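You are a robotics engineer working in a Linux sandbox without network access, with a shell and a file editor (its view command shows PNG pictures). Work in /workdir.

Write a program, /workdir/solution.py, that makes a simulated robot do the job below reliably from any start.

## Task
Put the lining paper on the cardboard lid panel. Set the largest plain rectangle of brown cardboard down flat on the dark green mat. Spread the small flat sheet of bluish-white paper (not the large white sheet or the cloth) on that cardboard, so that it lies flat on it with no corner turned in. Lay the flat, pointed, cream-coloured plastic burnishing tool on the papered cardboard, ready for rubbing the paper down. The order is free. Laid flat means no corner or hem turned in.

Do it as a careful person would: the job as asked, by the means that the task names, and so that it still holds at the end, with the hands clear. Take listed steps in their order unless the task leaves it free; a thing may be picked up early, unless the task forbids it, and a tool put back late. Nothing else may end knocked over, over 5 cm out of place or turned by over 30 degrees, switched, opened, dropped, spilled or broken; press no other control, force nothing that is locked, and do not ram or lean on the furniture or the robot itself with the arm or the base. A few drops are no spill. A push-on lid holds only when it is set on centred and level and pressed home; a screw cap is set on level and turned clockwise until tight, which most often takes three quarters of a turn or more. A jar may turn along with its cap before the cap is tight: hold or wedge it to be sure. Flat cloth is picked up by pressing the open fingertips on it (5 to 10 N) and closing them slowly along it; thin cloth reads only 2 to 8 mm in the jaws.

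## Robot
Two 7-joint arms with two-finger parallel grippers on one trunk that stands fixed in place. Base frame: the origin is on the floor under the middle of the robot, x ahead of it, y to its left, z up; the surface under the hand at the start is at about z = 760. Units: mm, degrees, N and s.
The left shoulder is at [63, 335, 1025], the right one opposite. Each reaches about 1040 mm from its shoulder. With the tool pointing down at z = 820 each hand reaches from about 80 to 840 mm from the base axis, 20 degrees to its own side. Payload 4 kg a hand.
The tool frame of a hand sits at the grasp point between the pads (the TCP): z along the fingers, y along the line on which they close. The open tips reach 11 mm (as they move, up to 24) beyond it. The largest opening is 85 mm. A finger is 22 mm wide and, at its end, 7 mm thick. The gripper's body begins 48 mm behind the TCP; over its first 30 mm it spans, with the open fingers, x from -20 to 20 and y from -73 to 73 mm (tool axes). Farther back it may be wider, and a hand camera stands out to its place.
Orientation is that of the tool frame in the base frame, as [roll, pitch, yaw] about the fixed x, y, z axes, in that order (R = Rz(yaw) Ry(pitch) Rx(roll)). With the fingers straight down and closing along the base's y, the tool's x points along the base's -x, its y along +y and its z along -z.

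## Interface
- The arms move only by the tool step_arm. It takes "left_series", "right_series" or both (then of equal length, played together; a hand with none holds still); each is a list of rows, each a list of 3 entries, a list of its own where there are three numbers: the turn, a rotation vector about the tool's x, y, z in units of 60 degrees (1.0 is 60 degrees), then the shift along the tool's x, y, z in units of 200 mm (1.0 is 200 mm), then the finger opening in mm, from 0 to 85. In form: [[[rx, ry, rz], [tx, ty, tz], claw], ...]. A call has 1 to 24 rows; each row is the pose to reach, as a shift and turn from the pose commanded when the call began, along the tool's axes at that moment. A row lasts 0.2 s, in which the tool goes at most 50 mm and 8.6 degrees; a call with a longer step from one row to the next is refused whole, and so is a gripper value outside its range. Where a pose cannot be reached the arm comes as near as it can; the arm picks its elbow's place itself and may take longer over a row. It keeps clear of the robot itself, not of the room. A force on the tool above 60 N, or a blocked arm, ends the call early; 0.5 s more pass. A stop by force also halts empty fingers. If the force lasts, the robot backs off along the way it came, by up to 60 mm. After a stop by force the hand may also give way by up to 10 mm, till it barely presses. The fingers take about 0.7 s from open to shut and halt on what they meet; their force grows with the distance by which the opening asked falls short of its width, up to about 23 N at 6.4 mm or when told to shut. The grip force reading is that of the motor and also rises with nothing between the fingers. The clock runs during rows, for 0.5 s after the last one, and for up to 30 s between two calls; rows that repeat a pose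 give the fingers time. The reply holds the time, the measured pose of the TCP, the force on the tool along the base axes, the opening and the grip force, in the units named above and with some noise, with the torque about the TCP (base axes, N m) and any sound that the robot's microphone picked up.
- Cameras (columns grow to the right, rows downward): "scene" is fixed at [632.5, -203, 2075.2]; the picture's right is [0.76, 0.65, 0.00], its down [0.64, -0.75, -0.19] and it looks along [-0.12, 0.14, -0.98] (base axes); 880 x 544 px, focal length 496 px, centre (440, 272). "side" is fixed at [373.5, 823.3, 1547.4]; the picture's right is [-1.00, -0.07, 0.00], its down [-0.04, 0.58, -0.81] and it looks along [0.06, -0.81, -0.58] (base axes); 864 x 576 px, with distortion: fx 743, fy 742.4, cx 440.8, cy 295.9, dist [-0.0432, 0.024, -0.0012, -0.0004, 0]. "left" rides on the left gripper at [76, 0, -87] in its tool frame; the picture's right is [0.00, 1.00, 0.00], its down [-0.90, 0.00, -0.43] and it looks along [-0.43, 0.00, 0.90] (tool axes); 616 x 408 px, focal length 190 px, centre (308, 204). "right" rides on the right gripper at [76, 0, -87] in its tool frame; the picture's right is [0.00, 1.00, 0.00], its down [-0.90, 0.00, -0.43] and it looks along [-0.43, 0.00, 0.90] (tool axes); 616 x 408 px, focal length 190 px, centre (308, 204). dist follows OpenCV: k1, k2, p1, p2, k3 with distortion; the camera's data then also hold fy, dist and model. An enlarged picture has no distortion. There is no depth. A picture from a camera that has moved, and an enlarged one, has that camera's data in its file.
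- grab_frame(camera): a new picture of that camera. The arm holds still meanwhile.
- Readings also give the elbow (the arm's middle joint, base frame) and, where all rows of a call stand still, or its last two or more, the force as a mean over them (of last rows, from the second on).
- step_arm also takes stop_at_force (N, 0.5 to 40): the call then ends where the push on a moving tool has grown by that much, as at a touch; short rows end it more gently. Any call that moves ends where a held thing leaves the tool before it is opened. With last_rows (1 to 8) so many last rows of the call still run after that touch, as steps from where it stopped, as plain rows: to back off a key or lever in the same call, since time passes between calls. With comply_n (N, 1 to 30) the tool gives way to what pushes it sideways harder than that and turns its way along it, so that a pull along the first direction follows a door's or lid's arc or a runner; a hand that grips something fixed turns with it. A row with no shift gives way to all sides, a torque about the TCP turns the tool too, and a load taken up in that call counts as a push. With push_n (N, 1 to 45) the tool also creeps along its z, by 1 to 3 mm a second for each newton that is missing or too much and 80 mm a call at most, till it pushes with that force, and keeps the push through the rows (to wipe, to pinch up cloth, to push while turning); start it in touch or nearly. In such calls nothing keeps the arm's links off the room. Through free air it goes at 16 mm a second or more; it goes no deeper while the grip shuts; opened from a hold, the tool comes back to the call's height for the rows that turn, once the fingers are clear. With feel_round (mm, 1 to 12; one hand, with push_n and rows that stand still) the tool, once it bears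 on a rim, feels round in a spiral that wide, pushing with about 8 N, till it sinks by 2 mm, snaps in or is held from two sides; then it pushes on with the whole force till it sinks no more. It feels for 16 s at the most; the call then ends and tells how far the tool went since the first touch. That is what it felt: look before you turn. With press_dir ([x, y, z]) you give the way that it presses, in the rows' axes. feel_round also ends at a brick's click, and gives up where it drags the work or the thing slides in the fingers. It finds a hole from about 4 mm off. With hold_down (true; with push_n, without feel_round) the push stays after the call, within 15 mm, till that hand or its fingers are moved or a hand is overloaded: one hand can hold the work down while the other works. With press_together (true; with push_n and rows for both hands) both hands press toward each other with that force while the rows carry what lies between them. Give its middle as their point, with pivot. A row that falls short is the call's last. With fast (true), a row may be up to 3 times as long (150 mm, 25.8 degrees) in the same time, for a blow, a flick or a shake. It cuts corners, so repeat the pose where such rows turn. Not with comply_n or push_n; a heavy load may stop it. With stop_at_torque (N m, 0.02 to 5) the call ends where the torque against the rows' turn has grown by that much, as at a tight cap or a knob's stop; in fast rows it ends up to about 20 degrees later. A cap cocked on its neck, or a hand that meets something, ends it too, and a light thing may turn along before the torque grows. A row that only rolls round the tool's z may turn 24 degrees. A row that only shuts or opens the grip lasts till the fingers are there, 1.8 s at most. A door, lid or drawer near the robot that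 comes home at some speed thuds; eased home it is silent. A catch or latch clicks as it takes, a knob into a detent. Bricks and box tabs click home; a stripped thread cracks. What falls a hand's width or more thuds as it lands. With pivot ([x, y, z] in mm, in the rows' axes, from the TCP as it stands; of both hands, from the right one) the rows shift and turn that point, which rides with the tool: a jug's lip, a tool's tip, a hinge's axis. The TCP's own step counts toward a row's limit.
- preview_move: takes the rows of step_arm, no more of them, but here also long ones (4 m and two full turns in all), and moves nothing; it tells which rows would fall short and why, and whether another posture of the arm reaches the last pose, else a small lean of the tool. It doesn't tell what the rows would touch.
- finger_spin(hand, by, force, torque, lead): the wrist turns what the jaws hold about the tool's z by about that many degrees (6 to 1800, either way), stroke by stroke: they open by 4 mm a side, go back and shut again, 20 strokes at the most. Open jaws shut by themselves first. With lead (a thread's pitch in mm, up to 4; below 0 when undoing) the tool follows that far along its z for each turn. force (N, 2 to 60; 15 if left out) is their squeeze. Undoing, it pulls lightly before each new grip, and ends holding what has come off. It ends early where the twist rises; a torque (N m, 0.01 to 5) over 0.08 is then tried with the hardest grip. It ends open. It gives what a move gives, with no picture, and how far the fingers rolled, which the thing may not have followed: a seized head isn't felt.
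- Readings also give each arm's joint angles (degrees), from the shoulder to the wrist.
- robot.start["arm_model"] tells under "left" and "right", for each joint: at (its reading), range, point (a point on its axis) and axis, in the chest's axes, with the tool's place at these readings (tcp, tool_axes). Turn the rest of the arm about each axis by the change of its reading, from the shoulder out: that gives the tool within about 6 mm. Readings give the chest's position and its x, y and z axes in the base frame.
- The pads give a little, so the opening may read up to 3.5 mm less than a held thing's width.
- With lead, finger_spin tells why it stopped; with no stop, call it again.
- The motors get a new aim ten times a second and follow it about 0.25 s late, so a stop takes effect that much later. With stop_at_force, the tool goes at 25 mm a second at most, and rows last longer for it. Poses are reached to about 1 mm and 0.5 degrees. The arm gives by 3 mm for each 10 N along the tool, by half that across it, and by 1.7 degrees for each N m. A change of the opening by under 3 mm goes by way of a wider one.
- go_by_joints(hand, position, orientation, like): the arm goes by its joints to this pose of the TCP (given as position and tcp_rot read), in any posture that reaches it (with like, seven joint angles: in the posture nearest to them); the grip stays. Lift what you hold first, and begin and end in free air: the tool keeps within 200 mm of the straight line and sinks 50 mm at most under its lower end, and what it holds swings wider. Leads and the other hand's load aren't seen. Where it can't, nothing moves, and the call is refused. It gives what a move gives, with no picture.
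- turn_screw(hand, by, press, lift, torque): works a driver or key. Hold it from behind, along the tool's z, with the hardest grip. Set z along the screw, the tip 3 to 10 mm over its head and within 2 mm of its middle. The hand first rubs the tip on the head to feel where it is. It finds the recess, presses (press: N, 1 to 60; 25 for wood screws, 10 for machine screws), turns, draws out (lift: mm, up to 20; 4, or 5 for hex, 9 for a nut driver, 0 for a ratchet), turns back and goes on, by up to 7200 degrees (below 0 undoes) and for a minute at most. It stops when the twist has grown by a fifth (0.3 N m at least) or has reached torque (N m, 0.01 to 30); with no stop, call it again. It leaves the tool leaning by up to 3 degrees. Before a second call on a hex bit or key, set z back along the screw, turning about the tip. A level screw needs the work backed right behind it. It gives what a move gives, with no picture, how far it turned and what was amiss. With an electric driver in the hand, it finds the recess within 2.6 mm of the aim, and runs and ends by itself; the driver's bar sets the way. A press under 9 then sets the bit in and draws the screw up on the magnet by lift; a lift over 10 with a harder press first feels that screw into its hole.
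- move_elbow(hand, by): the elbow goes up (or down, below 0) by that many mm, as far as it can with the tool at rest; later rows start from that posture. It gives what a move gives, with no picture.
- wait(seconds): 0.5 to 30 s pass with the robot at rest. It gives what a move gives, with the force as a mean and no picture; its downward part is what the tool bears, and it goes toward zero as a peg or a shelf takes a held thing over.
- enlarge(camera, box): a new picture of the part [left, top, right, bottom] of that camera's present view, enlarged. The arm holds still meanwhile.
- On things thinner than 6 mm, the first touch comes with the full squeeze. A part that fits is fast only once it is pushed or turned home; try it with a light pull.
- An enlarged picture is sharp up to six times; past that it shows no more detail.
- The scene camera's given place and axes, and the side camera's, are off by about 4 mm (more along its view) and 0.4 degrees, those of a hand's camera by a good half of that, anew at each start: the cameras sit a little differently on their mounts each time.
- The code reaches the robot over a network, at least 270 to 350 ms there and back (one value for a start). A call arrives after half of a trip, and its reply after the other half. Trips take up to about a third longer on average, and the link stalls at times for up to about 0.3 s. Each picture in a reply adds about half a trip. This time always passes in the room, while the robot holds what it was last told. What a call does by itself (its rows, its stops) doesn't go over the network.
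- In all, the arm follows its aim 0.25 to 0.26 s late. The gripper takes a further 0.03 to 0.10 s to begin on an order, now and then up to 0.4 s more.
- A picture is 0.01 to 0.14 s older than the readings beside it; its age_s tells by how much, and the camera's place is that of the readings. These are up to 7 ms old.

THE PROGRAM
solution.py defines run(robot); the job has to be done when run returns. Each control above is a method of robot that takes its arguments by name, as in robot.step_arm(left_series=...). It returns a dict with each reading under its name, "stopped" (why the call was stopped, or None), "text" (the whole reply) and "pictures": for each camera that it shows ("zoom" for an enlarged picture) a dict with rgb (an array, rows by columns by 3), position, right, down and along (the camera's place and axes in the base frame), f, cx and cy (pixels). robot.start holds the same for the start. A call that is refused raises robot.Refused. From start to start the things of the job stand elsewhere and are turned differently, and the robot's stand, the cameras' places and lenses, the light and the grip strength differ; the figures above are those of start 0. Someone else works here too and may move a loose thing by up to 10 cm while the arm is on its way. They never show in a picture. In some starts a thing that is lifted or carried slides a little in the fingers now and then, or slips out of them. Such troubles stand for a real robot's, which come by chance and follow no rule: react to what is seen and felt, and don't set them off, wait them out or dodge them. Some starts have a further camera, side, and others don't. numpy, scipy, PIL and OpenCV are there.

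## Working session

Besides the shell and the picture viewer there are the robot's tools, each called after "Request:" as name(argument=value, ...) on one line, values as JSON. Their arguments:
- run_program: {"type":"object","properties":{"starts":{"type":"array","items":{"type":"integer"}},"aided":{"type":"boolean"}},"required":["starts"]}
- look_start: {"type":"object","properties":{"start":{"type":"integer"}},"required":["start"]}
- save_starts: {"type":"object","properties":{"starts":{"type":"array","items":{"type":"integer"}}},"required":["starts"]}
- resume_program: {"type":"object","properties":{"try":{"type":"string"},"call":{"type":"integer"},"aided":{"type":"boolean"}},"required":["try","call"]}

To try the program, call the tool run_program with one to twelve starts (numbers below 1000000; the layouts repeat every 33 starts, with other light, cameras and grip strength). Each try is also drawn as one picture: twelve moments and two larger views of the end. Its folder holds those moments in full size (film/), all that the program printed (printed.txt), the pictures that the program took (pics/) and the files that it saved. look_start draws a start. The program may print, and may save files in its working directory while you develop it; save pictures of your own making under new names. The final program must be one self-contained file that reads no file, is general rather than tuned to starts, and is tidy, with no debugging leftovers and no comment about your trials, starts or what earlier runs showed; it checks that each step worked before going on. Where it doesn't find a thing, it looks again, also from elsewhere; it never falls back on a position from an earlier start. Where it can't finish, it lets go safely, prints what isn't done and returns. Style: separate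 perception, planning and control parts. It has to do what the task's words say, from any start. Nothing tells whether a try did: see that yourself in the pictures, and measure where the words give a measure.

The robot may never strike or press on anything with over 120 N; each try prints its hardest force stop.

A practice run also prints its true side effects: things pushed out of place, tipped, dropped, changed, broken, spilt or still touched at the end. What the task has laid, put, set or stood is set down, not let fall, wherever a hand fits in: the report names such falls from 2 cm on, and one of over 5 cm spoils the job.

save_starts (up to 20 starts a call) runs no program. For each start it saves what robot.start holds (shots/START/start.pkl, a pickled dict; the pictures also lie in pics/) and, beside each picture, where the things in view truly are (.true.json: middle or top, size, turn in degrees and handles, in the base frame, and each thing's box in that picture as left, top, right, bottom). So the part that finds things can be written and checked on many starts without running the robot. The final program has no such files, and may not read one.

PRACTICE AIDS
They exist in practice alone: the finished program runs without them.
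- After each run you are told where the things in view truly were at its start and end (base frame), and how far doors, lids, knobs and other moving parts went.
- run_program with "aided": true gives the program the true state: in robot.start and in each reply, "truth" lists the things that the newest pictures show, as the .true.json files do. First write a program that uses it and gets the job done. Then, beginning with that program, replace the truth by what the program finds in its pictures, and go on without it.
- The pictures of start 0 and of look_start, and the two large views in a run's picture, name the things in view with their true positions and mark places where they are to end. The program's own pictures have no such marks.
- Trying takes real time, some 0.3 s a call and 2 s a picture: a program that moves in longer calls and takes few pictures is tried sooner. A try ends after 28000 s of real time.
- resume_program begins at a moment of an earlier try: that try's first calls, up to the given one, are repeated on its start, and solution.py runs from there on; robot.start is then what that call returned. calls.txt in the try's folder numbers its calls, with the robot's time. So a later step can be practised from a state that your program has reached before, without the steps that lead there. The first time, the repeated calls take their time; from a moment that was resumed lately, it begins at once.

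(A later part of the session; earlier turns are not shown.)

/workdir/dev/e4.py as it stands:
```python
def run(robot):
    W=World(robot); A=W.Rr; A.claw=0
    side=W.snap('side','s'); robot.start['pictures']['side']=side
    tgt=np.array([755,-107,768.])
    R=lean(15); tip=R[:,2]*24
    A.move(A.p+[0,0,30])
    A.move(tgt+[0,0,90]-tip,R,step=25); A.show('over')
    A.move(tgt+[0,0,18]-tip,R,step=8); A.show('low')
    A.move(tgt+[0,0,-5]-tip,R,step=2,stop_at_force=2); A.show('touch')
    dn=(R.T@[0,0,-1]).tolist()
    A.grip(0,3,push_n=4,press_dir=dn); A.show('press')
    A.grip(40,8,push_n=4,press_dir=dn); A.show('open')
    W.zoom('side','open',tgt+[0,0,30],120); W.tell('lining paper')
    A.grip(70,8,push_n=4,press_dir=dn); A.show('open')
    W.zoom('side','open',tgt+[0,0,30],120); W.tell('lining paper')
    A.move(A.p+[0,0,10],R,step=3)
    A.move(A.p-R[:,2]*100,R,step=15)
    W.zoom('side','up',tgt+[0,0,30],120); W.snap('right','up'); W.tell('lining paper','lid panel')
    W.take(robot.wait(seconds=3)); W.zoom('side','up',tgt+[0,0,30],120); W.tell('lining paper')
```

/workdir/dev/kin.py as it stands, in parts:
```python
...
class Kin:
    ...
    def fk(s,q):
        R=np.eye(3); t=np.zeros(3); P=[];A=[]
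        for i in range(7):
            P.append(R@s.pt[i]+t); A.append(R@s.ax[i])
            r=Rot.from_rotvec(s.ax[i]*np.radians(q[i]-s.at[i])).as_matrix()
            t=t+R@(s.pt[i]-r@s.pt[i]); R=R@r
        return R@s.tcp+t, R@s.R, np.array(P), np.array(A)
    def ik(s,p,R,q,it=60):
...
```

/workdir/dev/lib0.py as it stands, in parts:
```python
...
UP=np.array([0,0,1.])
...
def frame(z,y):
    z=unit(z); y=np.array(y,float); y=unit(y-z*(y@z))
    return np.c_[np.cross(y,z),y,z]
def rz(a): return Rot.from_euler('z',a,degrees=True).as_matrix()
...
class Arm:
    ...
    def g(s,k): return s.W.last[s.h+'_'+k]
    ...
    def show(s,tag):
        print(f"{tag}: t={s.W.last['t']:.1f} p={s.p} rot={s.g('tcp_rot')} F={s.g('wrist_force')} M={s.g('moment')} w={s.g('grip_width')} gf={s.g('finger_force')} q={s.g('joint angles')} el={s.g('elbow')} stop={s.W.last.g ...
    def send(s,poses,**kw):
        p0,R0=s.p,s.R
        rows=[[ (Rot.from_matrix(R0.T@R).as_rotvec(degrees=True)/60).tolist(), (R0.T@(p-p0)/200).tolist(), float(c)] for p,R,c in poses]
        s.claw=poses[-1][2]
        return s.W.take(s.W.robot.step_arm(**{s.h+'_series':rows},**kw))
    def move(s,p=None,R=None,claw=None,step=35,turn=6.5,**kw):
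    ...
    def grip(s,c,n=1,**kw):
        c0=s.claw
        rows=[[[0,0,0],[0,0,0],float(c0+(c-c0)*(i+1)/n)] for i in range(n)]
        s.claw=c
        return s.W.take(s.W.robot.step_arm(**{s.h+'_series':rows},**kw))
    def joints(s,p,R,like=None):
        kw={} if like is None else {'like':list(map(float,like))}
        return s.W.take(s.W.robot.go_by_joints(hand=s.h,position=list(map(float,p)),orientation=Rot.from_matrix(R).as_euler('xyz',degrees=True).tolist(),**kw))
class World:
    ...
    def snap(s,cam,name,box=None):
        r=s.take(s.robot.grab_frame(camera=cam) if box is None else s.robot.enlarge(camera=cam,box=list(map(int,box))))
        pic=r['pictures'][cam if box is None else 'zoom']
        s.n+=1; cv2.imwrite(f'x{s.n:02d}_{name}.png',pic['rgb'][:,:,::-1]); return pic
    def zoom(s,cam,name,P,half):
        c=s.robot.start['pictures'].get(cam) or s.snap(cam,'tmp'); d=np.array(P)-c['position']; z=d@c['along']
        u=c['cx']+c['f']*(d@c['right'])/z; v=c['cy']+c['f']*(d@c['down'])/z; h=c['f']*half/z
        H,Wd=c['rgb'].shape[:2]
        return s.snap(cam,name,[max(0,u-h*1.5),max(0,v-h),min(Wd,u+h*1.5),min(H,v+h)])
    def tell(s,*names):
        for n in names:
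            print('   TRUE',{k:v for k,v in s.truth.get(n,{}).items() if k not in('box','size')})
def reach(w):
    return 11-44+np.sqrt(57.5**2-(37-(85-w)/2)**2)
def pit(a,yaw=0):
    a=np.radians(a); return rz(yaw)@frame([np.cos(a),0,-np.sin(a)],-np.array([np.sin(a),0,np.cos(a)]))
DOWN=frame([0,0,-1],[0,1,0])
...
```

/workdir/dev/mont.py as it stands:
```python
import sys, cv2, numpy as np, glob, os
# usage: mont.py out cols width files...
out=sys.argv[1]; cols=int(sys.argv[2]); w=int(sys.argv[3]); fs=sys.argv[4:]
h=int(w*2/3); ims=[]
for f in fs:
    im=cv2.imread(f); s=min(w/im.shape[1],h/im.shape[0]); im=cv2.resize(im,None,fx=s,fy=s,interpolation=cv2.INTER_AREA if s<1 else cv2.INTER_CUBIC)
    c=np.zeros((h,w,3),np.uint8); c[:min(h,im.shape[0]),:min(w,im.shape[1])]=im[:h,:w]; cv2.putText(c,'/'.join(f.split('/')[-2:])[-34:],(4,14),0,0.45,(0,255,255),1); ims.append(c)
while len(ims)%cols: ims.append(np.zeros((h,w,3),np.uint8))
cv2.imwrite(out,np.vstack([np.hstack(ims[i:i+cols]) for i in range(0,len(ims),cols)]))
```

View /workdir/dev/m.png

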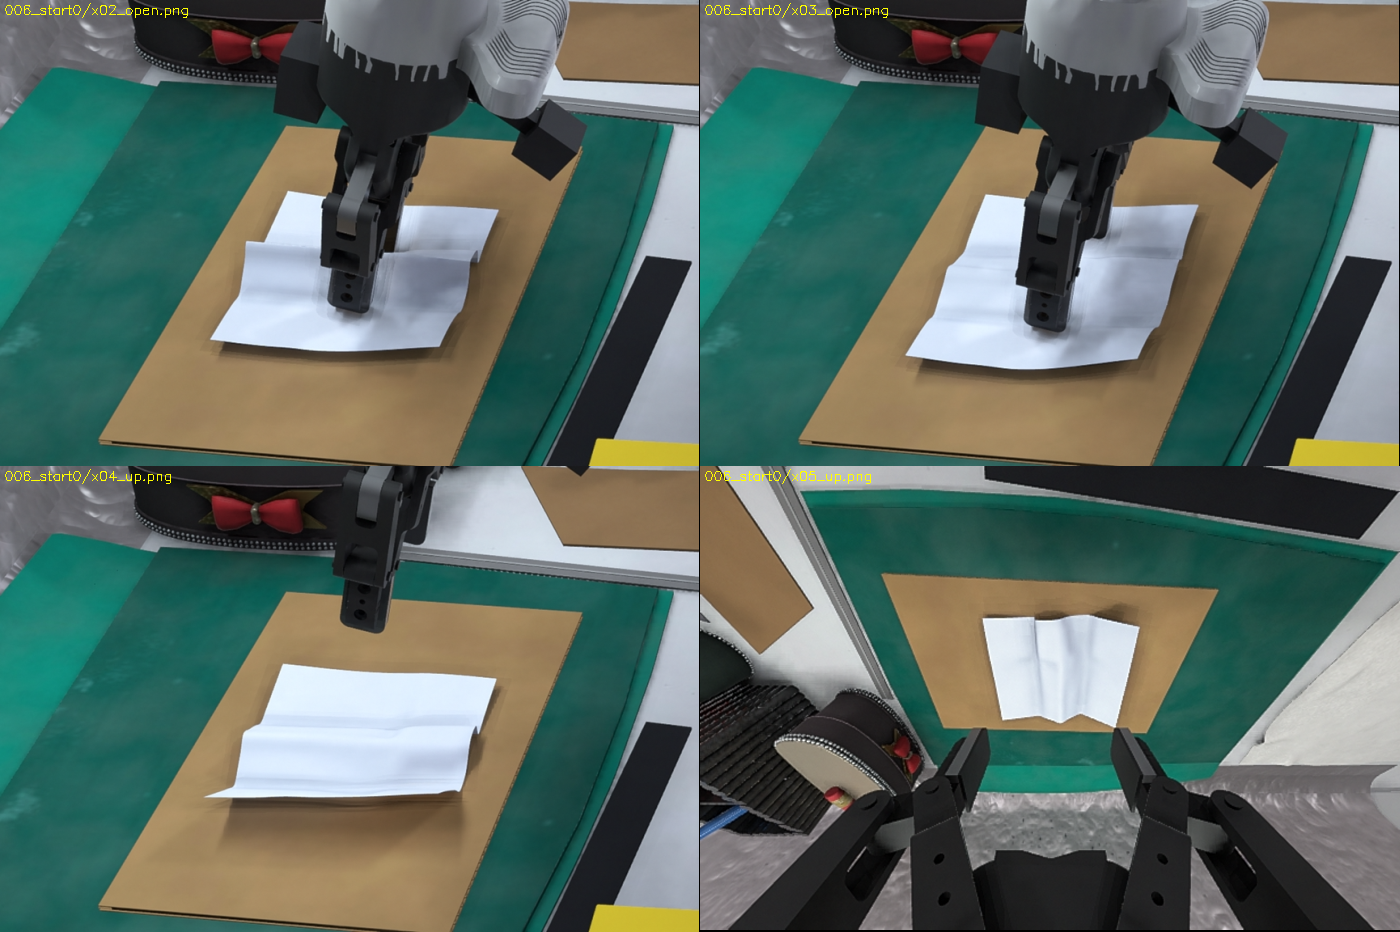

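```bash
cd /workdir; cat > dev/cam.py <<'E'
import numpy as np, cv2, pickle, json, glob
def proj(c,P):
    d=np.asarray(P,float)-c['position']; z=d@c['along']; x=d@c['right']/z; y=d@c['down']/z
    if 'dist' in c:
        k1,k2,p1,p2,k3=c['dist']; r=x*x+y*y; s=1+k1*r+k2*r*r+k3*r**3
        x,y=x*s+2*p1*x*y+p2*(r+2*x*x), y*s+p1*(r+2*y*y)+2*p2*x*y
    return np.stack([c['cx']+c['f']*x,c['cy']+c.get('fy',c['f'])*y],-1)
def ortho(c,z,x0,x1,y0,y1,res=1.):
    xs=np.arange(x1,x0,-res); ys=np.arange(y1,y0,-res)
    X,Y=np.meshgrid(xs,ys,indexing='ij'); uv=proj(c,np.stack([X,Y,np.full_like(X,z)],-1)).astype(np.float32)
    return cv2.remap(c['rgb'],uv[...,0],uv[...,1],cv2.INTER_CUBIC)
def load(s): return pickle.load(open(f'/workdir/shots/{s}/start.pkl','rb'))
def loadpic(f):
    c={k:(np.array(v) if isinstance(v,list) else v) for k,v in json.load(open(f[:-4]+'.json')).items()}; c['rgb']=cv2.imread(f)[:,:,::-1].copy(); return c
E
python3 - <<'E'
import sys; sys.path.insert(0,'dev')
from cam import *
ims=[]
for s,cam in [(0,'side'),(2,'scene'),(0,'right'),(0,'left')]:
    c=load(s)['pictures'][cam]
    im=ortho(c,740,-150,400,-500,500,1.3)[:,:,::-1].copy()
    for x in range(-100,400,100):
        r=int((400-x)/1.3); cv2.line(im,(0,r),(15,r),(0,0,255)); cv2.putText(im,str(x),(16,r),0,.4,(0,0,255))
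    ims.append(im)
    o=ortho(c,740,100,260,-250,-150,.5).mean((1,2)); g=np.diff(o); print(cam,260-.5*(np.argmin(g[145:])+145.5), 260-.5*(np.argmin(g[:145])+.5))
    o=ortho(c,760,150,260,-250,-150,.5).mean((1,2)); g=np.diff(o); print('  table',260-.5*(np.argmin(g[:135])+.5))
cv2.imwrite('dev/m.png',np.vstack([np.hstack(ims[:2]),np.hstack(ims[2:])]))
E
```

```text
side 179.75 199.25
  table 203.75
scene 121.25 212.25
  table 223.25
right 173.75 196.25
  table 199.25
left 165.75 194.25
  table 197.25
```

View /workdir/dev/m.png

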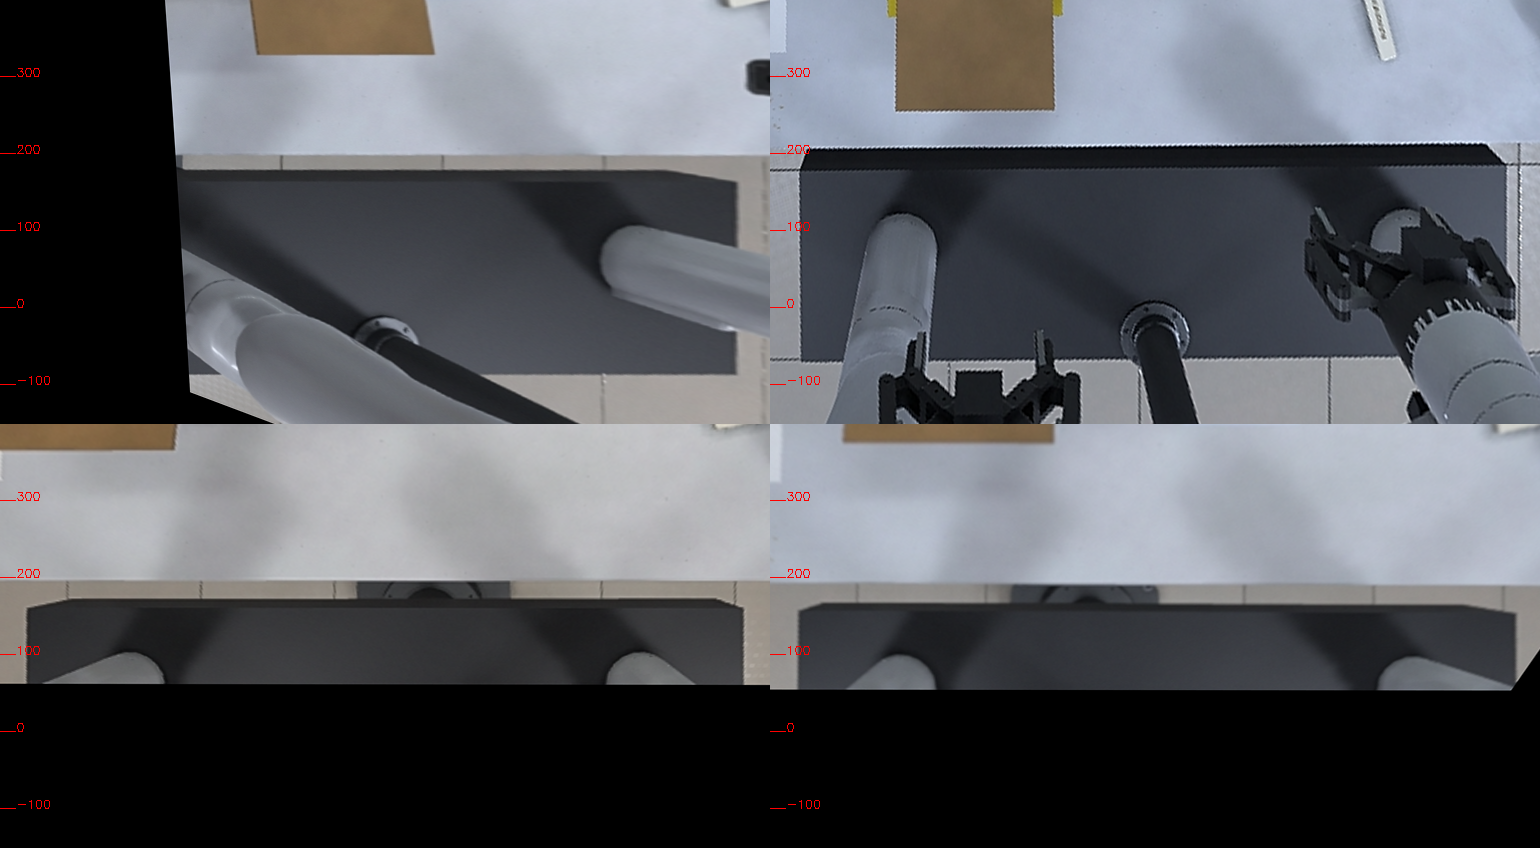

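```bash
cd /workdir; cat > dev/post2.py <<'E'
import sys; sys.path.insert(0,'dev')
from kin import *
from lib0 import pit,lean,rz,DOWN
np.set_printoptions(precision=0,suppress=True,linewidth=150)
st=pickle.load(open('shots/0/start.pkl','rb'))
k=Kin(st,'right')
def walk(q,W):
    p0,R0,_,_=k.fk(q)
    for p,R in W:
        p=np.array(p,float)
        rv=Rot.from_matrix(R@R0.T).as_rotvec(); worst=0
        for t in np.linspace(0,1,20):
            q,e,el=k.ik(p0+(p-p0)*t,Rot.from_rotvec(rv*t).as_matrix()@R0,q); worst=max(worst,e)
        print('   ',p,q,round(worst,3),el); p0,R0=p,R
    return q
q=np.array([9.9, 64.8, -49.1, 95.1, -61.9, -61.7, -28.3])
for yaw in (-90,-180):
  print('yaw',yaw)
  walk(q,[([600,-50,900],pit(50)),([460,-100,950],rz(yaw)@DOWN),([460,-100,780],rz(yaw)@DOWN),([290,0,780],rz(yaw+45)@DOWN),([290,229,780],rz(yaw+90)@DOWN),([236,229,780],rz(yaw+90)@DOWN),([236,229,900],rz(yaw+90)@DOWN),([200,150,850],pit(36,90)),([178,170,776],pit(36,90)),([178,170,820],pit(15,90)),([300,100,900],pit(15,60)),([690,-60,900],pit(15,0)),([690,-60,800],pit(40,0))])
E
python3 dev/post2.py
```

```text
yaw -90
    [600. -50. 900.] [  4.  50. -59. 104. -83. -62. -18.] 0.0 [ 378. -318. 1300.]
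    [ 460. -100.  950.] [  -4.   37.  -56.   90. -148.  -70. -148.] 0.0 [ 308. -354. 1364.]
    [ 460. -100.  780.] [   3.   50.  -44.  102. -134.  -48. -159.] 0.0 [ 381. -322. 1297.]
    [290.   0. 780.] [  21.   50.  -52.  113. -124.  -47. -151.] 0.0 [ 358. -222. 1302.]
    [290. 229. 780.] [  44.   69.  -59.   68. -123.  -72. -101.] 0.001 [ 348.  -66. 1181.]
    [236. 229. 780.] [  47.   67.  -59.   73. -123.  -70. -108.] 0.0 [ 329.  -53. 1192.]
    [236. 229. 900.] [  47.   59.  -64.   66. -129.  -82. -103.] 0.0 [ 310.  -74. 1247.]
    [200. 150. 850.] [ 26.  53. -47. 139.   1. -44. -44.] 0.0 [ 362. -194. 1285.]
    [178. 170. 776.] [ 34.  67. -41. 136.   2. -57. -41.] 0.0 [ 382. -119. 1194.]
    [178. 170. 820.] [ 28.  82. -38. 140.  29. -79. -36.] 0.0 [ 432. -143. 1085.]
    [300. 100. 900.] [  15.  109.  -86.  145.    1. -102.   10.] 0.108 [ 450. -236.  897.]
    [690. -60. 900.] [  -2.  105.  -95.  109.   -1. -106.    5.] 0.108 [ 468. -360.  925.]
    [690. -60. 800.] [  -2.  108. -105.   99.  -23. -102.   12.] 0.0 [ 462. -359.  903.]
yaw -180
    [600. -50. 900.] [  4.  50. -59. 104. -83. -62. -18.] 0.0 [ 378. -318. 1300.]
    [ 460. -100.  950.] [ -11.   55.  -87.   90. -125.  -87.  103.] 0.0 [ 394. -407. 1269.]
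    [ 460. -100.  780.] [  -9.   69.  -75.  101. -109.  -72.   93.] 0.0 [ 444. -400. 1183.]
    [290.   0. 780.] [  12.   69.  -79.  113. -105.  -72.  104.] 0.0 [ 445. -259. 1179.]
    [290. 229. 780.] [  40.   79.  -79.   68. -104.  -85.  164.] 0.001 [ 380.  -71. 1112.]
    [236. 229. 780.] [  43.   78.  -79.   73. -105.  -84.  156.] 0.0 [ 366.  -56. 1118.]
    [236. 229. 900.] [  45.   69.  -85.   66. -111.  -94.  160.] 0.0 [ 346.  -64. 1183.]
    [200. 150. 850.] [ 12.  89. -87. 139. -38. -65.  16.] 0.0 [ 474. -255. 1041.]
    [178. 170. 776.] [ 17. 101. -78. 136. -23. -69.  16.] 0.0 [ 460. -220.  954.]
    [178. 170. 820.] [  7. 116. -72. 140.   8. -62.  19.] 0.0 [ 438. -296.  844.]
    [300. 100. 900.] [  15.  109.  -86.  144.    1. -102.   10.] 0.115 [ 450. -236.  897.]
    [690. -60. 900.] [  -2.  105.  -95.  109.   -1. -106.    5.] 0.115 [ 468. -360.  925.]
    [690. -60. 800.] [  -2.  108. -105.   99.  -23. -102.   12.] 0.0 [ 462. -359.  903.]
```

```bash
cd /workdir; cat > dev/e5.py <<'E'
def run(robot):
    W=World(robot); A=W.Rr; A.claw=44
    side=W.snap('side','s'); robot.start['pictures']['side']=side
    W.L.move([480,480,1180],DOWN)
    pc=np.array(W.truth['lining paper']['centre']); xe=200
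    R0=rz(-90)@DOWN
    A.joints(pc+[0,15,120],R0,[30,30,0,110,0,40,58]); A.show('abovepaper')
    A.move(pc+[0,15,26],R0,claw=70); A.show('near')
    A.move(pc+[0,15,10],R0,step=2,stop_at_force=2); A.show('touch')
    A.grip(70,3,push_n=4); A.show('press')
    z=A.p[2]
    A.move([300,0,z],rz(-45)@DOWN,step=20,turn=5,push_n=4); A.show('drag')
    W.snap('right','drag'); W.tell('lining paper')
    z=A.p[2]
    A.move([290,240,z],DOWN,step=20,turn=5,push_n=4); A.show('drag')
    z=A.p[2]
    A.move([xe+21+15,240,z],DOWN,step=10,turn=5,push_n=4); A.show('drag')
    A.move(A.p+[0,0,100],step=20)
    W.snap('right','edge'); W.snap('left','edge'); W.tell('lining paper')
    W.snap('scene','edge')
    A.joints([xe-22,120,880],pit(36,90),[34,67,-41,136,2,-57,-41]); A.show('side')
    W.snap('right','side'); W.zoom('side','side',[xe,200,780],110)
E
cat dev/lib0.py dev/e5.py > solution.py
```

```text
(no output)
```

Request:
resume_program(try="runs/004_start0", call=21, aided=true)

```text
start 0: the program ran to its end; ended at 84 s after 17 calls; force stops 0; side effects: keepsake box tipped; keepsake box was pushed out of place; picture: runs/007_start0/film.png
truly, at the start (base frame, mm): lid panel middle [469.0, 230.0, 909.0], turned 0.0 degrees; craft mat middle [779.0, -64.0, 764.0], turned -90.0 degrees; lining paper middle [460.0, -100.0, 760.0]; lid panel top [469.0, 230.0, 911.0], turned 0.0 degrees; burnisher middle [414.0, -480.0, 764.0], turned -77.0 degrees; keepsake box lid middle [497.0, 230.0, 888.0], turned to -0.0 degrees (shut 0.0, open 110.0); keepsake box middle [501.0, 230.0, 822.0], turned -90.0 degrees; keepsake box drawer middle [483.0, 230.0, 782.0], slid to -0.0 (shut 0.0, open 95.0)
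truly, at the end (base frame, mm): lid panel middle [756.0, -108.0, 767.0], turned -92.0 degrees; craft mat middle [779.0, -64.0, 764.0], turned -90.0 degrees; lining paper middle [245.0, 227.0, 771.0]; lid panel top [756.0, -108.0, 768.0], turned -92.0 degrees; burnisher middle [414.0, -480.0, 764.0], turned -77.0 degrees; keepsake box lid middle [298.0, 322.0, 860.0], turned to 1.4 degrees (shut 0.0, open 110.0); keepsake box middle [360.0, 350.0, 860.0], turned 34.0 degrees; keepsake box drawer middle [387.0, 385.0, 860.0], slid to 0.6 (shut 0.0, open 95.0); paper sheet middle [476.0, 575.0, 760.0]; punch lever middle [503.0, 740.0, 825.0], turned to -0.0 degrees (shut 0.0, open 26.0)
truly, parts that move: keepsake box lid turns from 0 (shut) to 110 (open) degrees: -0 at the start, -0 to 1.4 on the way, 1.4 at the end; keepsake box drawer slides from 0 (shut) to 95 (open) mm: -0 at the start, -0 to 0.8 on the way, 0.6 at the end; punch lever turns from 0 (shut) to 26 (open) degrees: -0 at the start, -0 to -0 on the way, -0 at the end
abovepaper: t=58.4 p=[459.8 -84.9 879.8] rot=[-179.8, -0.1, 90.0] F=[0.5, 0.9, 0.7] M=[-0.02, -0.03, -0.01] w=44.2 gf=0.0 q=[33.8, 31.7, 3.9, 96.2, -2.8, 52.2, 61.1] el=[244.8, -212.0, 1379.5] stop=None
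near: t=59.8 p=[459.3 -86.3 787.3] rot=[179.6, 0.2, 89.9] F=[0.2, -0.2, 0.5] M=[-0.01, 0.0, 0.0] w=70.2 gf=0.1 q=[33.4, 40.4, 3.0, 101.7, -2.5, 37.7, 60.7] el=[292.3, -187.4, 1344.2] stop=None
touch: t=62.0 p=[460.7 -84.6 777.2] rot=[180.0, -0.2, 89.9] F=[0.0, -0.1, 0.3] M=[0.0, 0.02, 0.01] w=70.2 gf=0.5 q=[32.8, 41.8, 2.3, 101.3, -2.8, 36.8, 61.2] el=[298.1, -182.8, 1335.9] stop=stopped in row 7 (right hand): the force on the tool changed by as much as was asked; the commanded pose now lies on the row's line, as far along as the tool got
press: t=63.4 p=[460.9 -84.5 777.1] rot=[180.0, -0.2, 89.9] F=[0.5, -0.4, 4.6] M=[-0.01, 0.06, 0.0] w=70.2 gf=0.6 q=[32.7, 41.8, 2.3, 101.3, -2.8, 36.8, 61.2] el=[298.1, -182.8, 1335.9] stop=None
drag: t=66.2 p=[301.1  -0.9 777.1] rot=[180.0, 0.2, 135.1] F=[0.5, -1.0, 4.9] M=[-0.01, -0.02, -0.01] w=70.4 gf=1.0 q=[47.9, 37.6, -8.3, 113.3, 10.6, 29.9, 71.3] el=[237.6, -145.4, 1357.9] stop=None
   TRUE {'name': 'lining paper', 'centre': [312.0, -12.0, 762.0], 'corners': [[406.0, -20.0, 761.0], [303.0, 72.0, 761.0], [220.0, -4.0, 770.0], [323.0, -105.0, 760.0]], 'top_z': 774.0}
drag: t=70.1 p=[288.1 239.4 777. ] rot=[-179.9, 0.0, 179.8] F=[-0.7, -1.4, 4.1] M=[0.0, 0.03, 0.02] w=70.0 gf=0.7 q=[58.3, 58.6, -21.4, 66.0, 21.2, 59.2, 98.7] el=[249.9, -28.9, 1249.4] stop=None
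drag: t=72.2 p=[236.7 240.9 777. ] rot=[-180.0, 0.1, -179.9] F=[0.3, 0.1, 3.7] M=[0.0, -0.03, -0.01] w=70.0 gf=0.4 q=[62.4, 56.6, -21.3, 70.7, 21.5, 56.5, 93.4] el=[226.9, -24.5, 1256.0] stop=None
   TRUE {'name': 'lining paper', 'centre': [245.0, 227.0, 771.0], 'corners': [[327.0, 264.0, 763.0], [198.0, 298.0, 791.0], [171.0, 184.0, 787.0], [297.0, 155.0, 790.0]], 'top_z': 792.0}
side: t=82.6 p=[178.3 120.  879.9] rot=[-126.2, -0.2, 0.1] F=[0.4, -0.2, 0.3] M=[0.0, -0.02, -0.01] w=70.0 gf=0.1 q=[14.3, 63.6, -73.4, 145.0, -27.4, -53.2, -13.8] el=[422.0, -247.0, 1217.1] stop=None
```

```bash
cd /workdir; ls runs/007_start0 runs/007_start0/film; python3 dev/mont.py dev/m.png 3 600 runs/007_start0/x0[2-7]*.png runs/007_start0/film/0[3-8]*
```

```text
runs/007_start0:
calls.txt
film
film.png
pics
printed.txt
solution.py
x01_s.png
x02_drag.png
x03_edge.png
x04_edge.png
x05_edge.png
x06_side.png
x07_side.png

runs/007_start0/film:
00_0s.png
01_13s.png
02_20s.png
03_31s.png
04_37s.png
05_42s.png
06_52s.png
07_59s.png
08_66s.png
09_75s.png
10_83s.png
11_84s.png
```

View /workdir/dev/m.png

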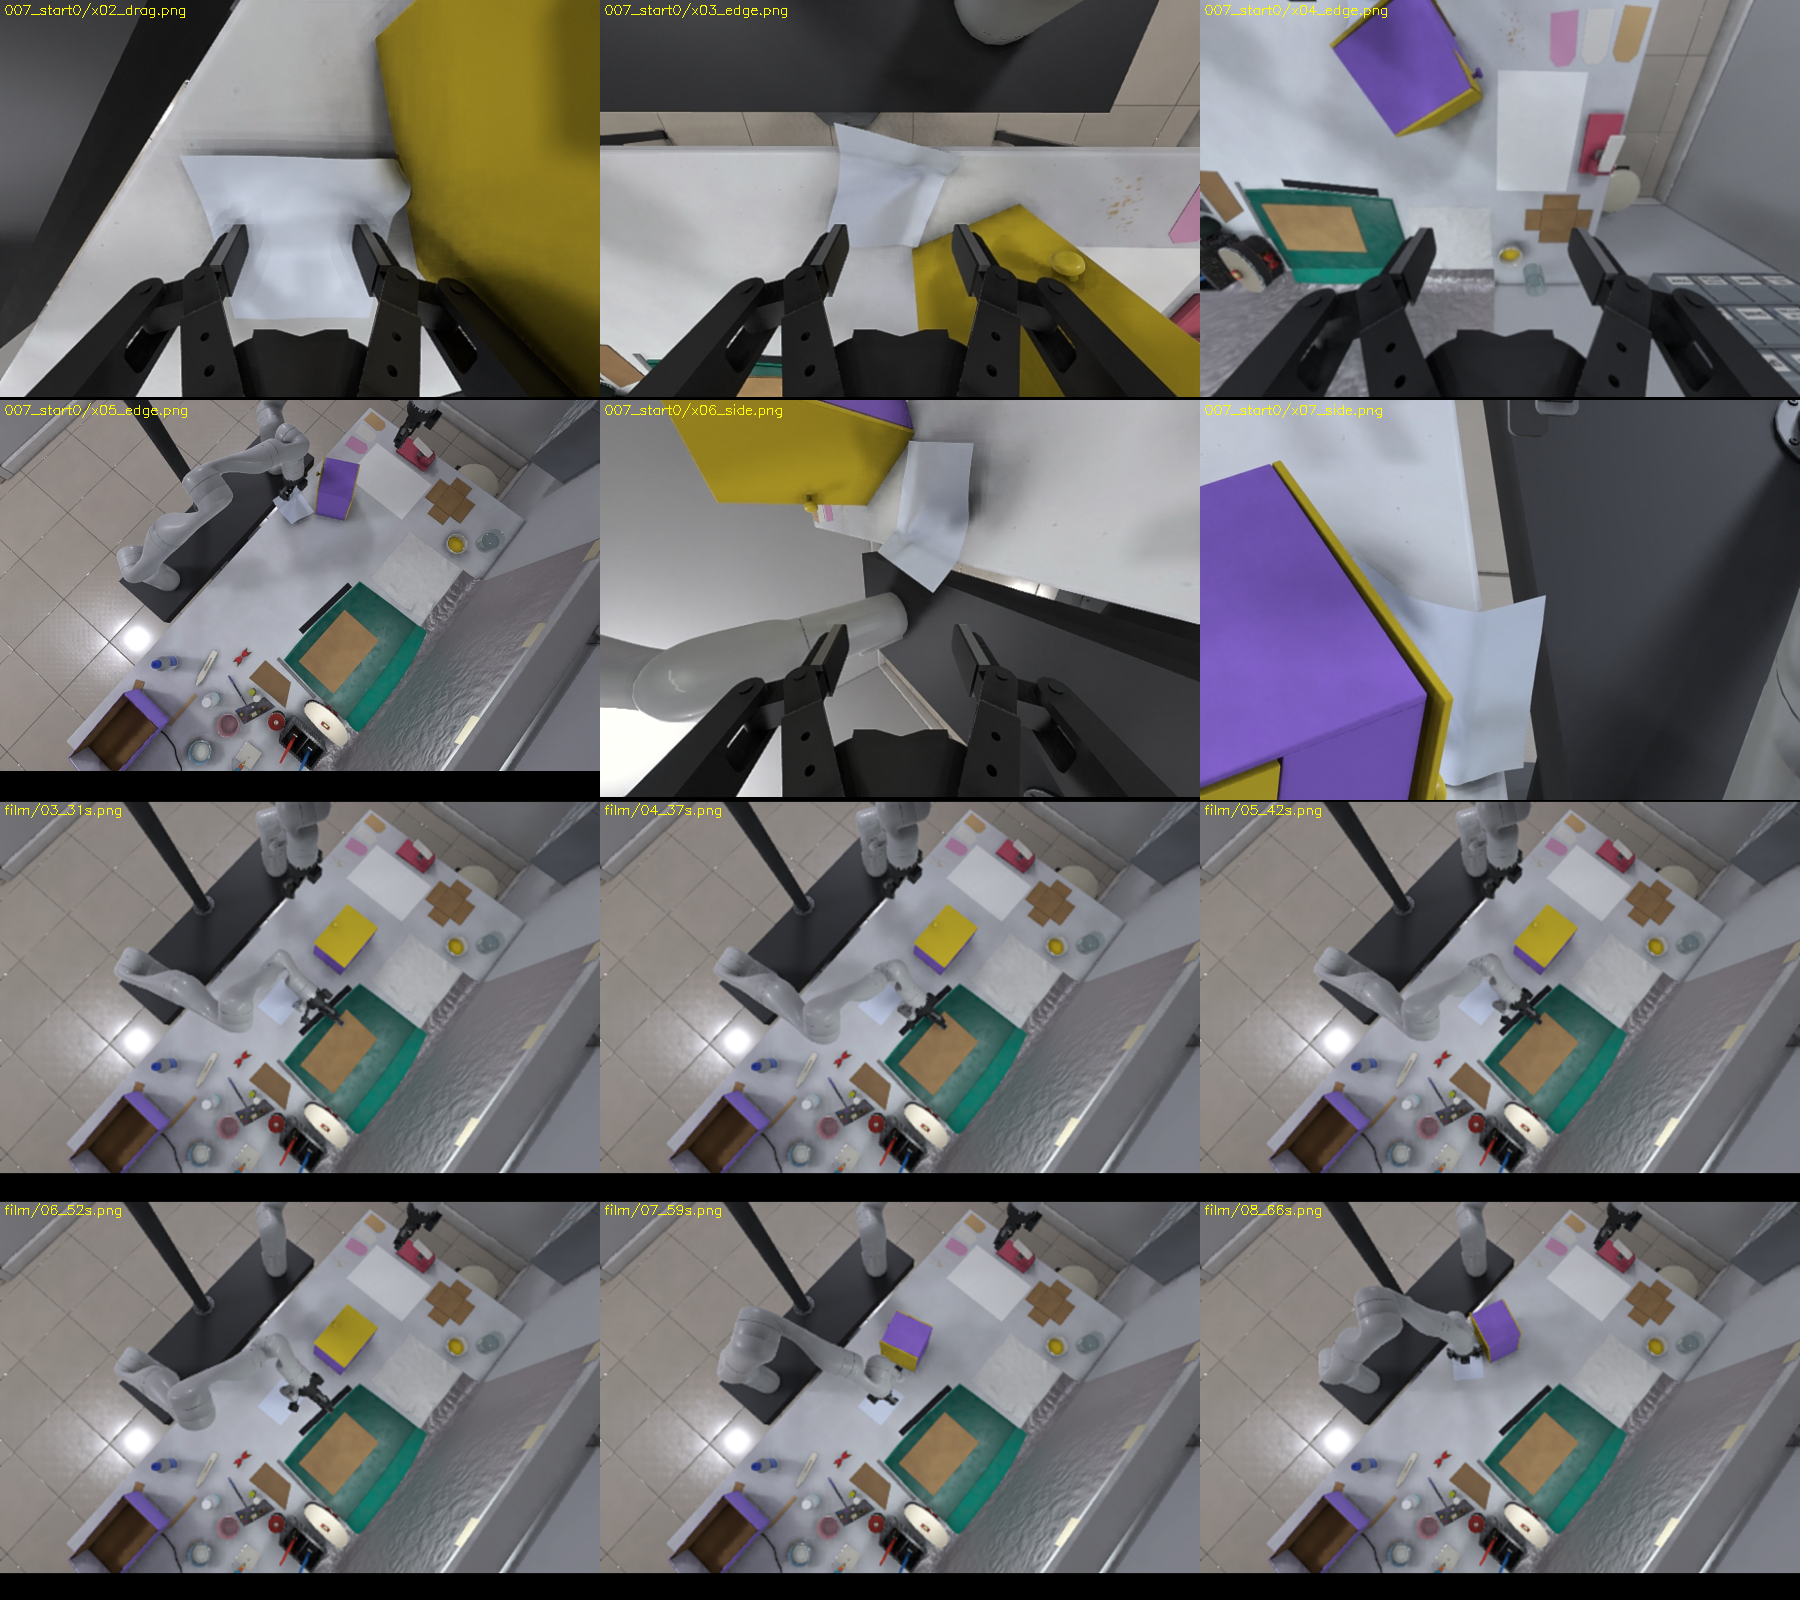

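```bash
cd /workdir; cat > dev/post3.py <<'E'
import sys; sys.path.insert(0,'dev')
from kin import *
from lib0 import pit,lean,rz,DOWN
np.set_printoptions(precision=0,suppress=True,linewidth=150)
st=pickle.load(open('shots/0/start.pkl','rb'))
k=Kin(st,'right')
def walk(q,W):
    p0,R0,_,_=k.fk(q)
    for p,R in W:
        p=np.array(p,float)
        rv=Rot.from_matrix(R@R0.T).as_rotvec(); worst=0; j4=0; j6=999
        for t in np.linspace(0,1,20):
            q,e,el=k.ik(p0+(p-p0)*t,Rot.from_rotvec(rv*t).as_matrix()@R0,q); worst=max(worst,e); j4=max(j4,q[3]); j6=min(j6,abs(q[5]))
        print('   ',p,q,round(worst,3),el,'j4max',round(j4),'j6min',round(j6)); p0,R0=p,R
    return q
for q in ([25,20,0,100,0,60,-45],[25,20,0,100,0,-30,-45],[25,30,0,110,0,40,-45],[25,30,0,110,0,-40,-45],[25,30,0,110,0,-40,-65],[25,30,0,110,0,-40,-90]):
    p,R,P,_=k.fk(q); print(q,p,Rot.from_matrix(R).as_euler('xyz',degrees=True),(R[:,2]*100),R[:,1]*100,P[5])
n=np.array([np.sin(np.radians(9)),0,np.cos(np.radians(9))])
qB=np.array([25,30,0,110,0,-40,-90.])
walk(qB,[([520,-20,1080],pit(10,60)),([390,60,1000],frame([0,1,0],-n)),([390,90,921],frame([0,1,0],-n))])
walk(qB,[([520,100,1080],pit(25,60)),([300,170,1000],pit(36,90)),([178,170,850],pit(36,90)),([178,170,776],pit(36,90)),([178,205,776],pit(36,90)),([178,215,820],pit(15,90)),([250,215,1000],pit(15,90)),([500,140,1020],pit(15,45)),([690,-60,980],pit(15,0)),([690,-60,800],pit(40,0)),([600,-80,950],pit(30,15)),(k.fk(qB)[0],k.fk(qB)[1])])
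qA=np.array([25,20,0,100,0,60,-45.])
walk(qA,[([460,-85,900],rz(-90)@DOWN),([460,-85,780],rz(-90)@DOWN),([290,0,780],rz(-135)@DOWN),([280,250,780],rz(-180)@DOWN),([236,250,780],rz(-180)@DOWN),([236,250,900],rz(-180)@DOWN)])
E
python3 dev/post3.py
```

```text
[25, 20, 0, 100, 0, 60, -45] [ 436. -153.  954.] [-180.    0.  -20.] [   0.    0. -100.] [-34. -94.  -0.] [ 437. -153. 1263.]
[25, 20, 0, 100, 0, -30, -45] [ 717.  -22. 1263.] [-90. -45. -65.] [91. 42.  0.] [ 30. -64. -71.] [ 437. -153. 1263.]
[25, 30, 0, 110, 0, 40, -45] [ 433. -155.  839.] [-180.    0.  -20.] [   0.    0. -100.] [-34. -94.  -0.] [ 433. -155. 1149.]
[25, 30, 0, 110, 0, -40, -45] [ 709.  -26. 1095.] [-104.  -44.  -55.] [ 89.  42. -17.] [ 19. -69. -70.] [ 433. -155. 1149.]
[25, 30, 0, 110, 0, -40, -65] [ 709.  -26. 1095.] [-101.  -25.  -60.] [ 89.  42. -17.] [  4. -45. -89.] [ 433. -155. 1149.]
[25, 30, 0, 110, 0, -40, -90] [ 709.  -26. 1095.] [-100.    0.  -65.] [ 89.  42. -17.] [-16.  -7. -98.] [ 433. -155. 1149.]
    [ 520.  -20. 1080.] [  -0.   24.  -11.  129.   59.  -60. -111.] 0.001 [ 228. -337. 1411.] j4max 129 j6min 40
    [ 390.   60. 1000.] [   2.   49.  -16.  127.   78.  -77. -102.] 0.001 [ 374. -325. 1305.] j4max 130 j6min 60
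    [390.  90. 921.] [  7.  62. -15. 122.  75. -78. -92.] 0.0 [ 428. -292. 1225.] j4max 127 j6min 77
    [ 520.  100. 1080.] [   5.   23.  -33.  112.   55.  -19. -122.] 0.001 [ 221. -323. 1414.] j4max 114 j6min 19
    [ 300.  170. 1000.] [   9.   29.  -51.  119.   85.  -11. -137.] 0.001 [ 259. -308. 1395.] j4max 119 j6min 11
    [178. 170. 850.] [ 54.  42. -14. 139.  19. -50. -79.] 0.001 [ 228. -109. 1341.] j4max 139 j6min 11
    [178. 170. 776.] [ 56.  56. -11. 137.  18. -62. -74.] 0.0 [ 261.  -44. 1259.] j4max 139 j6min 50
    [178. 205. 776.] [ 58.  56. -12. 131.  16. -56. -76.] 0.0 [ 248.  -40. 1264.] j4max 137 j6min 56
    [178. 215. 820.] [ 54.  68. -13. 134.  26. -88. -69.] 0.0 [ 295.  -20. 1185.] j4max 134 j6min 56
    [ 250.  215. 1000.] [ 41.  33. -15. 131.  39. -57. -94.] 0.001 [ 238. -185. 1378.] j4max 136 j6min 57
    [ 500.  140. 1020.] [ 46.  31.  -3. 125.  -5. -51. -86.] 0.001 [ 214. -179. 1386.] j4max 133 j6min 51
    [690. -60. 980.] [ 47.  42.  12. 111. -47. -49. -75.] 0.001 [ 256. -126. 1336.] j4max 125 j6min 49
    [690. -60. 800.] [ 41.  53.  10. 101. -54. -25. -69.] 0.001 [ 318. -114. 1278.] j4max 111 j6min 25
    [600. -80. 950.] [ 32.  29.  -1. 127. -26. -38. -78.] 0.001 [ 238. -226. 1392.] j4max 127 j6min 25
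    [ 709.  -26. 1095.] [ 20.  30.  -7. 110.  -2. -40. -85.] 0.0 [ 261. -262. 1389.] j4max 127 j6min 38
    [460. -85. 900.] [ 15.  33. -26.  94.  16.  57.  44.] 0.0 [ 280. -279. 1380.] j4max 100 j6min 57
    [460. -85. 780.] [ 18.  44. -20. 101.  22.  40.  39.] 0.0 [ 337. -245. 1330.] j4max 101 j6min 40
    [290.   0. 780.] [ 51.  37.  -6. 114.   7.  29. -16.] 0.001 [ 222. -139. 1363.] j4max 114 j6min 29
    [280. 250. 780.] [ 73.  57.   8.  65.  -8.  59. -64.] 0.001 [ 169.    6. 1254.] j4max 114 j6min 29
    [236. 250. 780.] [ 77.  55.   8.  69.  -8.  56. -68.] 0.0 [ 143.    6. 1264.] j4max 69 j6min 56
    [236. 250. 900.] [ 77.  47.   9.  62.  -7.  71. -69.] 0.0 [ 134.  -30. 1310.] j4max 69 j6min 56
```

```bash
cd /workdir; cat dev/kin.py | sed -n '3,35p' > dev/kinc.py; sed -i '/^def frame/,$d' dev/kinc.py; cat > dev/e6.py <<'E'
def run(robot):
    W=World(robot); A=W.Rr; K=Kin(robot.start,'right')
    def hub(q):
        p,R,_,_=K.fk(q); A.joints(p,R,q); A.show('hub')
    def to(q,**kw):
        p,R,_,_=K.fk(q); A.move(p,R,**kw)
    W.L.move([480,480,1180],DOWN,step=45)
    pan=W.truth['lid panel']; c=np.array(pan['centre']); mat=np.array(W.truth['craft mat']['centre']); xe=mat[0]-579
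    pc=np.array(W.truth['lining paper']['centre'])
    qA=[25,15,0,100,0,65,-45]; qB=[25,25,0,110,0,-40,-90]
    hub(qB)
    t=np.radians(9); n=np.array([np.sin(t),0,np.cos(t)]); u=np.array([np.cos(t),0,-np.sin(t)]); v=np.array([0,1.,0])
    D=6
    R=frame(v,-n); g=c-80*u-(87.5-D)*v
    A.move(g-75*v+[0,0,100],R,40,step=45,turn=8); A.show('pre')
    A.move(g-60*v,R,40); A.show('pre')
    A.move(g,R,step=15); A.show('in')
    A.grip(0,2); A.show('shut')
    A.move(g+[0,0,50],R,step=15); A.show('lift')
    A.move(g+[0,-60,60],frame(v,-UP),step=20); A.show('level')
    tgt=mat+[-42,-40,1]
    far=np.array([tgt[0]+87.5,tgt[1]+80,765+2]); L=175-D
    def hold(a,up=0): return far+L*np.array([-np.cos(np.radians(a)),0,np.sin(np.radians(a))])+[0,0,up]
    A.move(hold(0,215),pit(0),step=25,turn=5); A.show('over')
    A.move(hold(22,8),pit(22),step=20,turn=4); A.show('tilted')
    A.move(hold(22,-10),pit(22),step=2,stop_at_force=1.5); A.show('touch')
    far=A.p+A.R[:,2]*L; far[2]=765
    poses=[]
    N=12; th1=38; w1=40
    depth=D+24
    for s in np.arange(1,N+1)/N:
        th=22+(th1-22)*s; w=4+(w1-4)*min(1,s*1.5)
        h0=175*np.sin(np.radians(22)); h1=depth*np.sin(np.radians(th1))+7*np.cos(np.radians(th1))+4
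        h=h0+(h1-h0)*s
        edge=far+[-np.sqrt(175**2-h*h),0,h]
        Rk=pit(th); poses.append((edge-Rk@[0,w/2,reach(w)-depth],Rk,w))
    A.send(poses); A.show('ramp')
    A.move(A.p-[0,0,12],step=1.5,stop_at_force=2); A.show('tip')
    A.move(A.p+[-32,0,2],step=4); A.show('back')
    A.move(A.p+[-30,0,150],pit(20))
    W.snap('left','panel'); W.tell('lid panel'); pan=np.array(W.truth['lid panel']['centre'])
    to(qB,step=45); hub(qA)
    R0=rz(-90)@DOWN
    A.move(pc+[0,15,200],R0,70,step=45,turn=8); A.show('abovepaper')
    W.snap('right','paper')
    A.move(pc+[0,15,23],R0,claw=70); A.show('near')
    A.move(pc+[0,15,10],R0,step=2,stop_at_force=2); A.show('touch')
    A.grip(70,2,push_n=3); A.show('press')
    z=A.p[2]; y0=200
    A.move([xe+100,pc[1]+80,z],rz(-135)@DOWN,step=20,turn=5,push_n=3); A.show('drag')
    W.snap('right','drag'); W.tell('lining paper')
    z=A.p[2]
    A.move([xe+90,y0+59,z],rz(180)@DOWN,step=20,turn=5,push_n=3); A.show('drag')
    z=A.p[2]
    A.move([xe+21+15,y0+59,z],rz(180)@DOWN,step=10,turn=5,push_n=3); A.show('drag')
    A.move(A.p+[0,0,100],step=20)
    W.snap('right','edge'); W.tell('lining paper')
    to(qA,step=45); hub(qB)
    A.move([xe+60,y0-10,1000],pit(10,90),30,step=45,turn=8); A.show('transit')
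    cs=np.array(W.truth['lining paper']['corners']); y0=cs[:,1].min()
    R=pit(36,90); w=30
    def tipat(P,R,w): return np.array(P)-R@[0,w/2,reach(w)]
    A.move(tipat([xe-22,y0-12,800],R,w),R); A.show('side')
    W.snap('right','side'); W.zoom('side','side',[xe,y0,780],110)
    A.move(tipat([xe-22,y0-12,748],R,w),R,step=6,stop_at_force=4); A.show('low')
    W.snap('right','low')
    A.move(tipat([xe-22,y0+16,748],R,w),R,step=6); A.show('under')
    W.snap('right','under'); W.zoom('side','under',[xe,y0,780],110); W.tell('lining paper')
    R=pit(15,90)
    A.move(tipat([xe-22,y0+22,785],R,w),R,step=4,turn=2.5); A.show('raised')
    W.snap('right','raised'); W.zoom('side','raised',[xe,y0,780],110); W.tell('lining paper')
    A.move(tipat([xe-22,y0+22,785],R,0),R,0,step=3); A.grip(0); A.show('shut')
    W.snap('right','shut'); W.tell('lining paper')
    A.move(A.p+[0,0,100],step=15); A.show('lifted')
    W.snap('right','lifted'); W.zoom('side','lifted',[xe+20,y0+30,850],130); W.tell('lining paper')
    A.move([xe+50,y0+15,1020],pit(10,90),step=25); A.show('high')
    A.move([xe+300,y0-60,1020],pit(10,45),step=25); A.show('high')
    A.move([pan[0]-59-4,pan[1]+42,950],pit(15,0),step=25); A.show('over')
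    W.snap('right','over'); W.zoom('side','over',pan+[-20,0,120],150); W.tell('lining paper')
E
cat dev/lib0.py dev/kinc.py dev/e6.py > solution.py; python3 -c "import solution"
```

```text
(no output)
```

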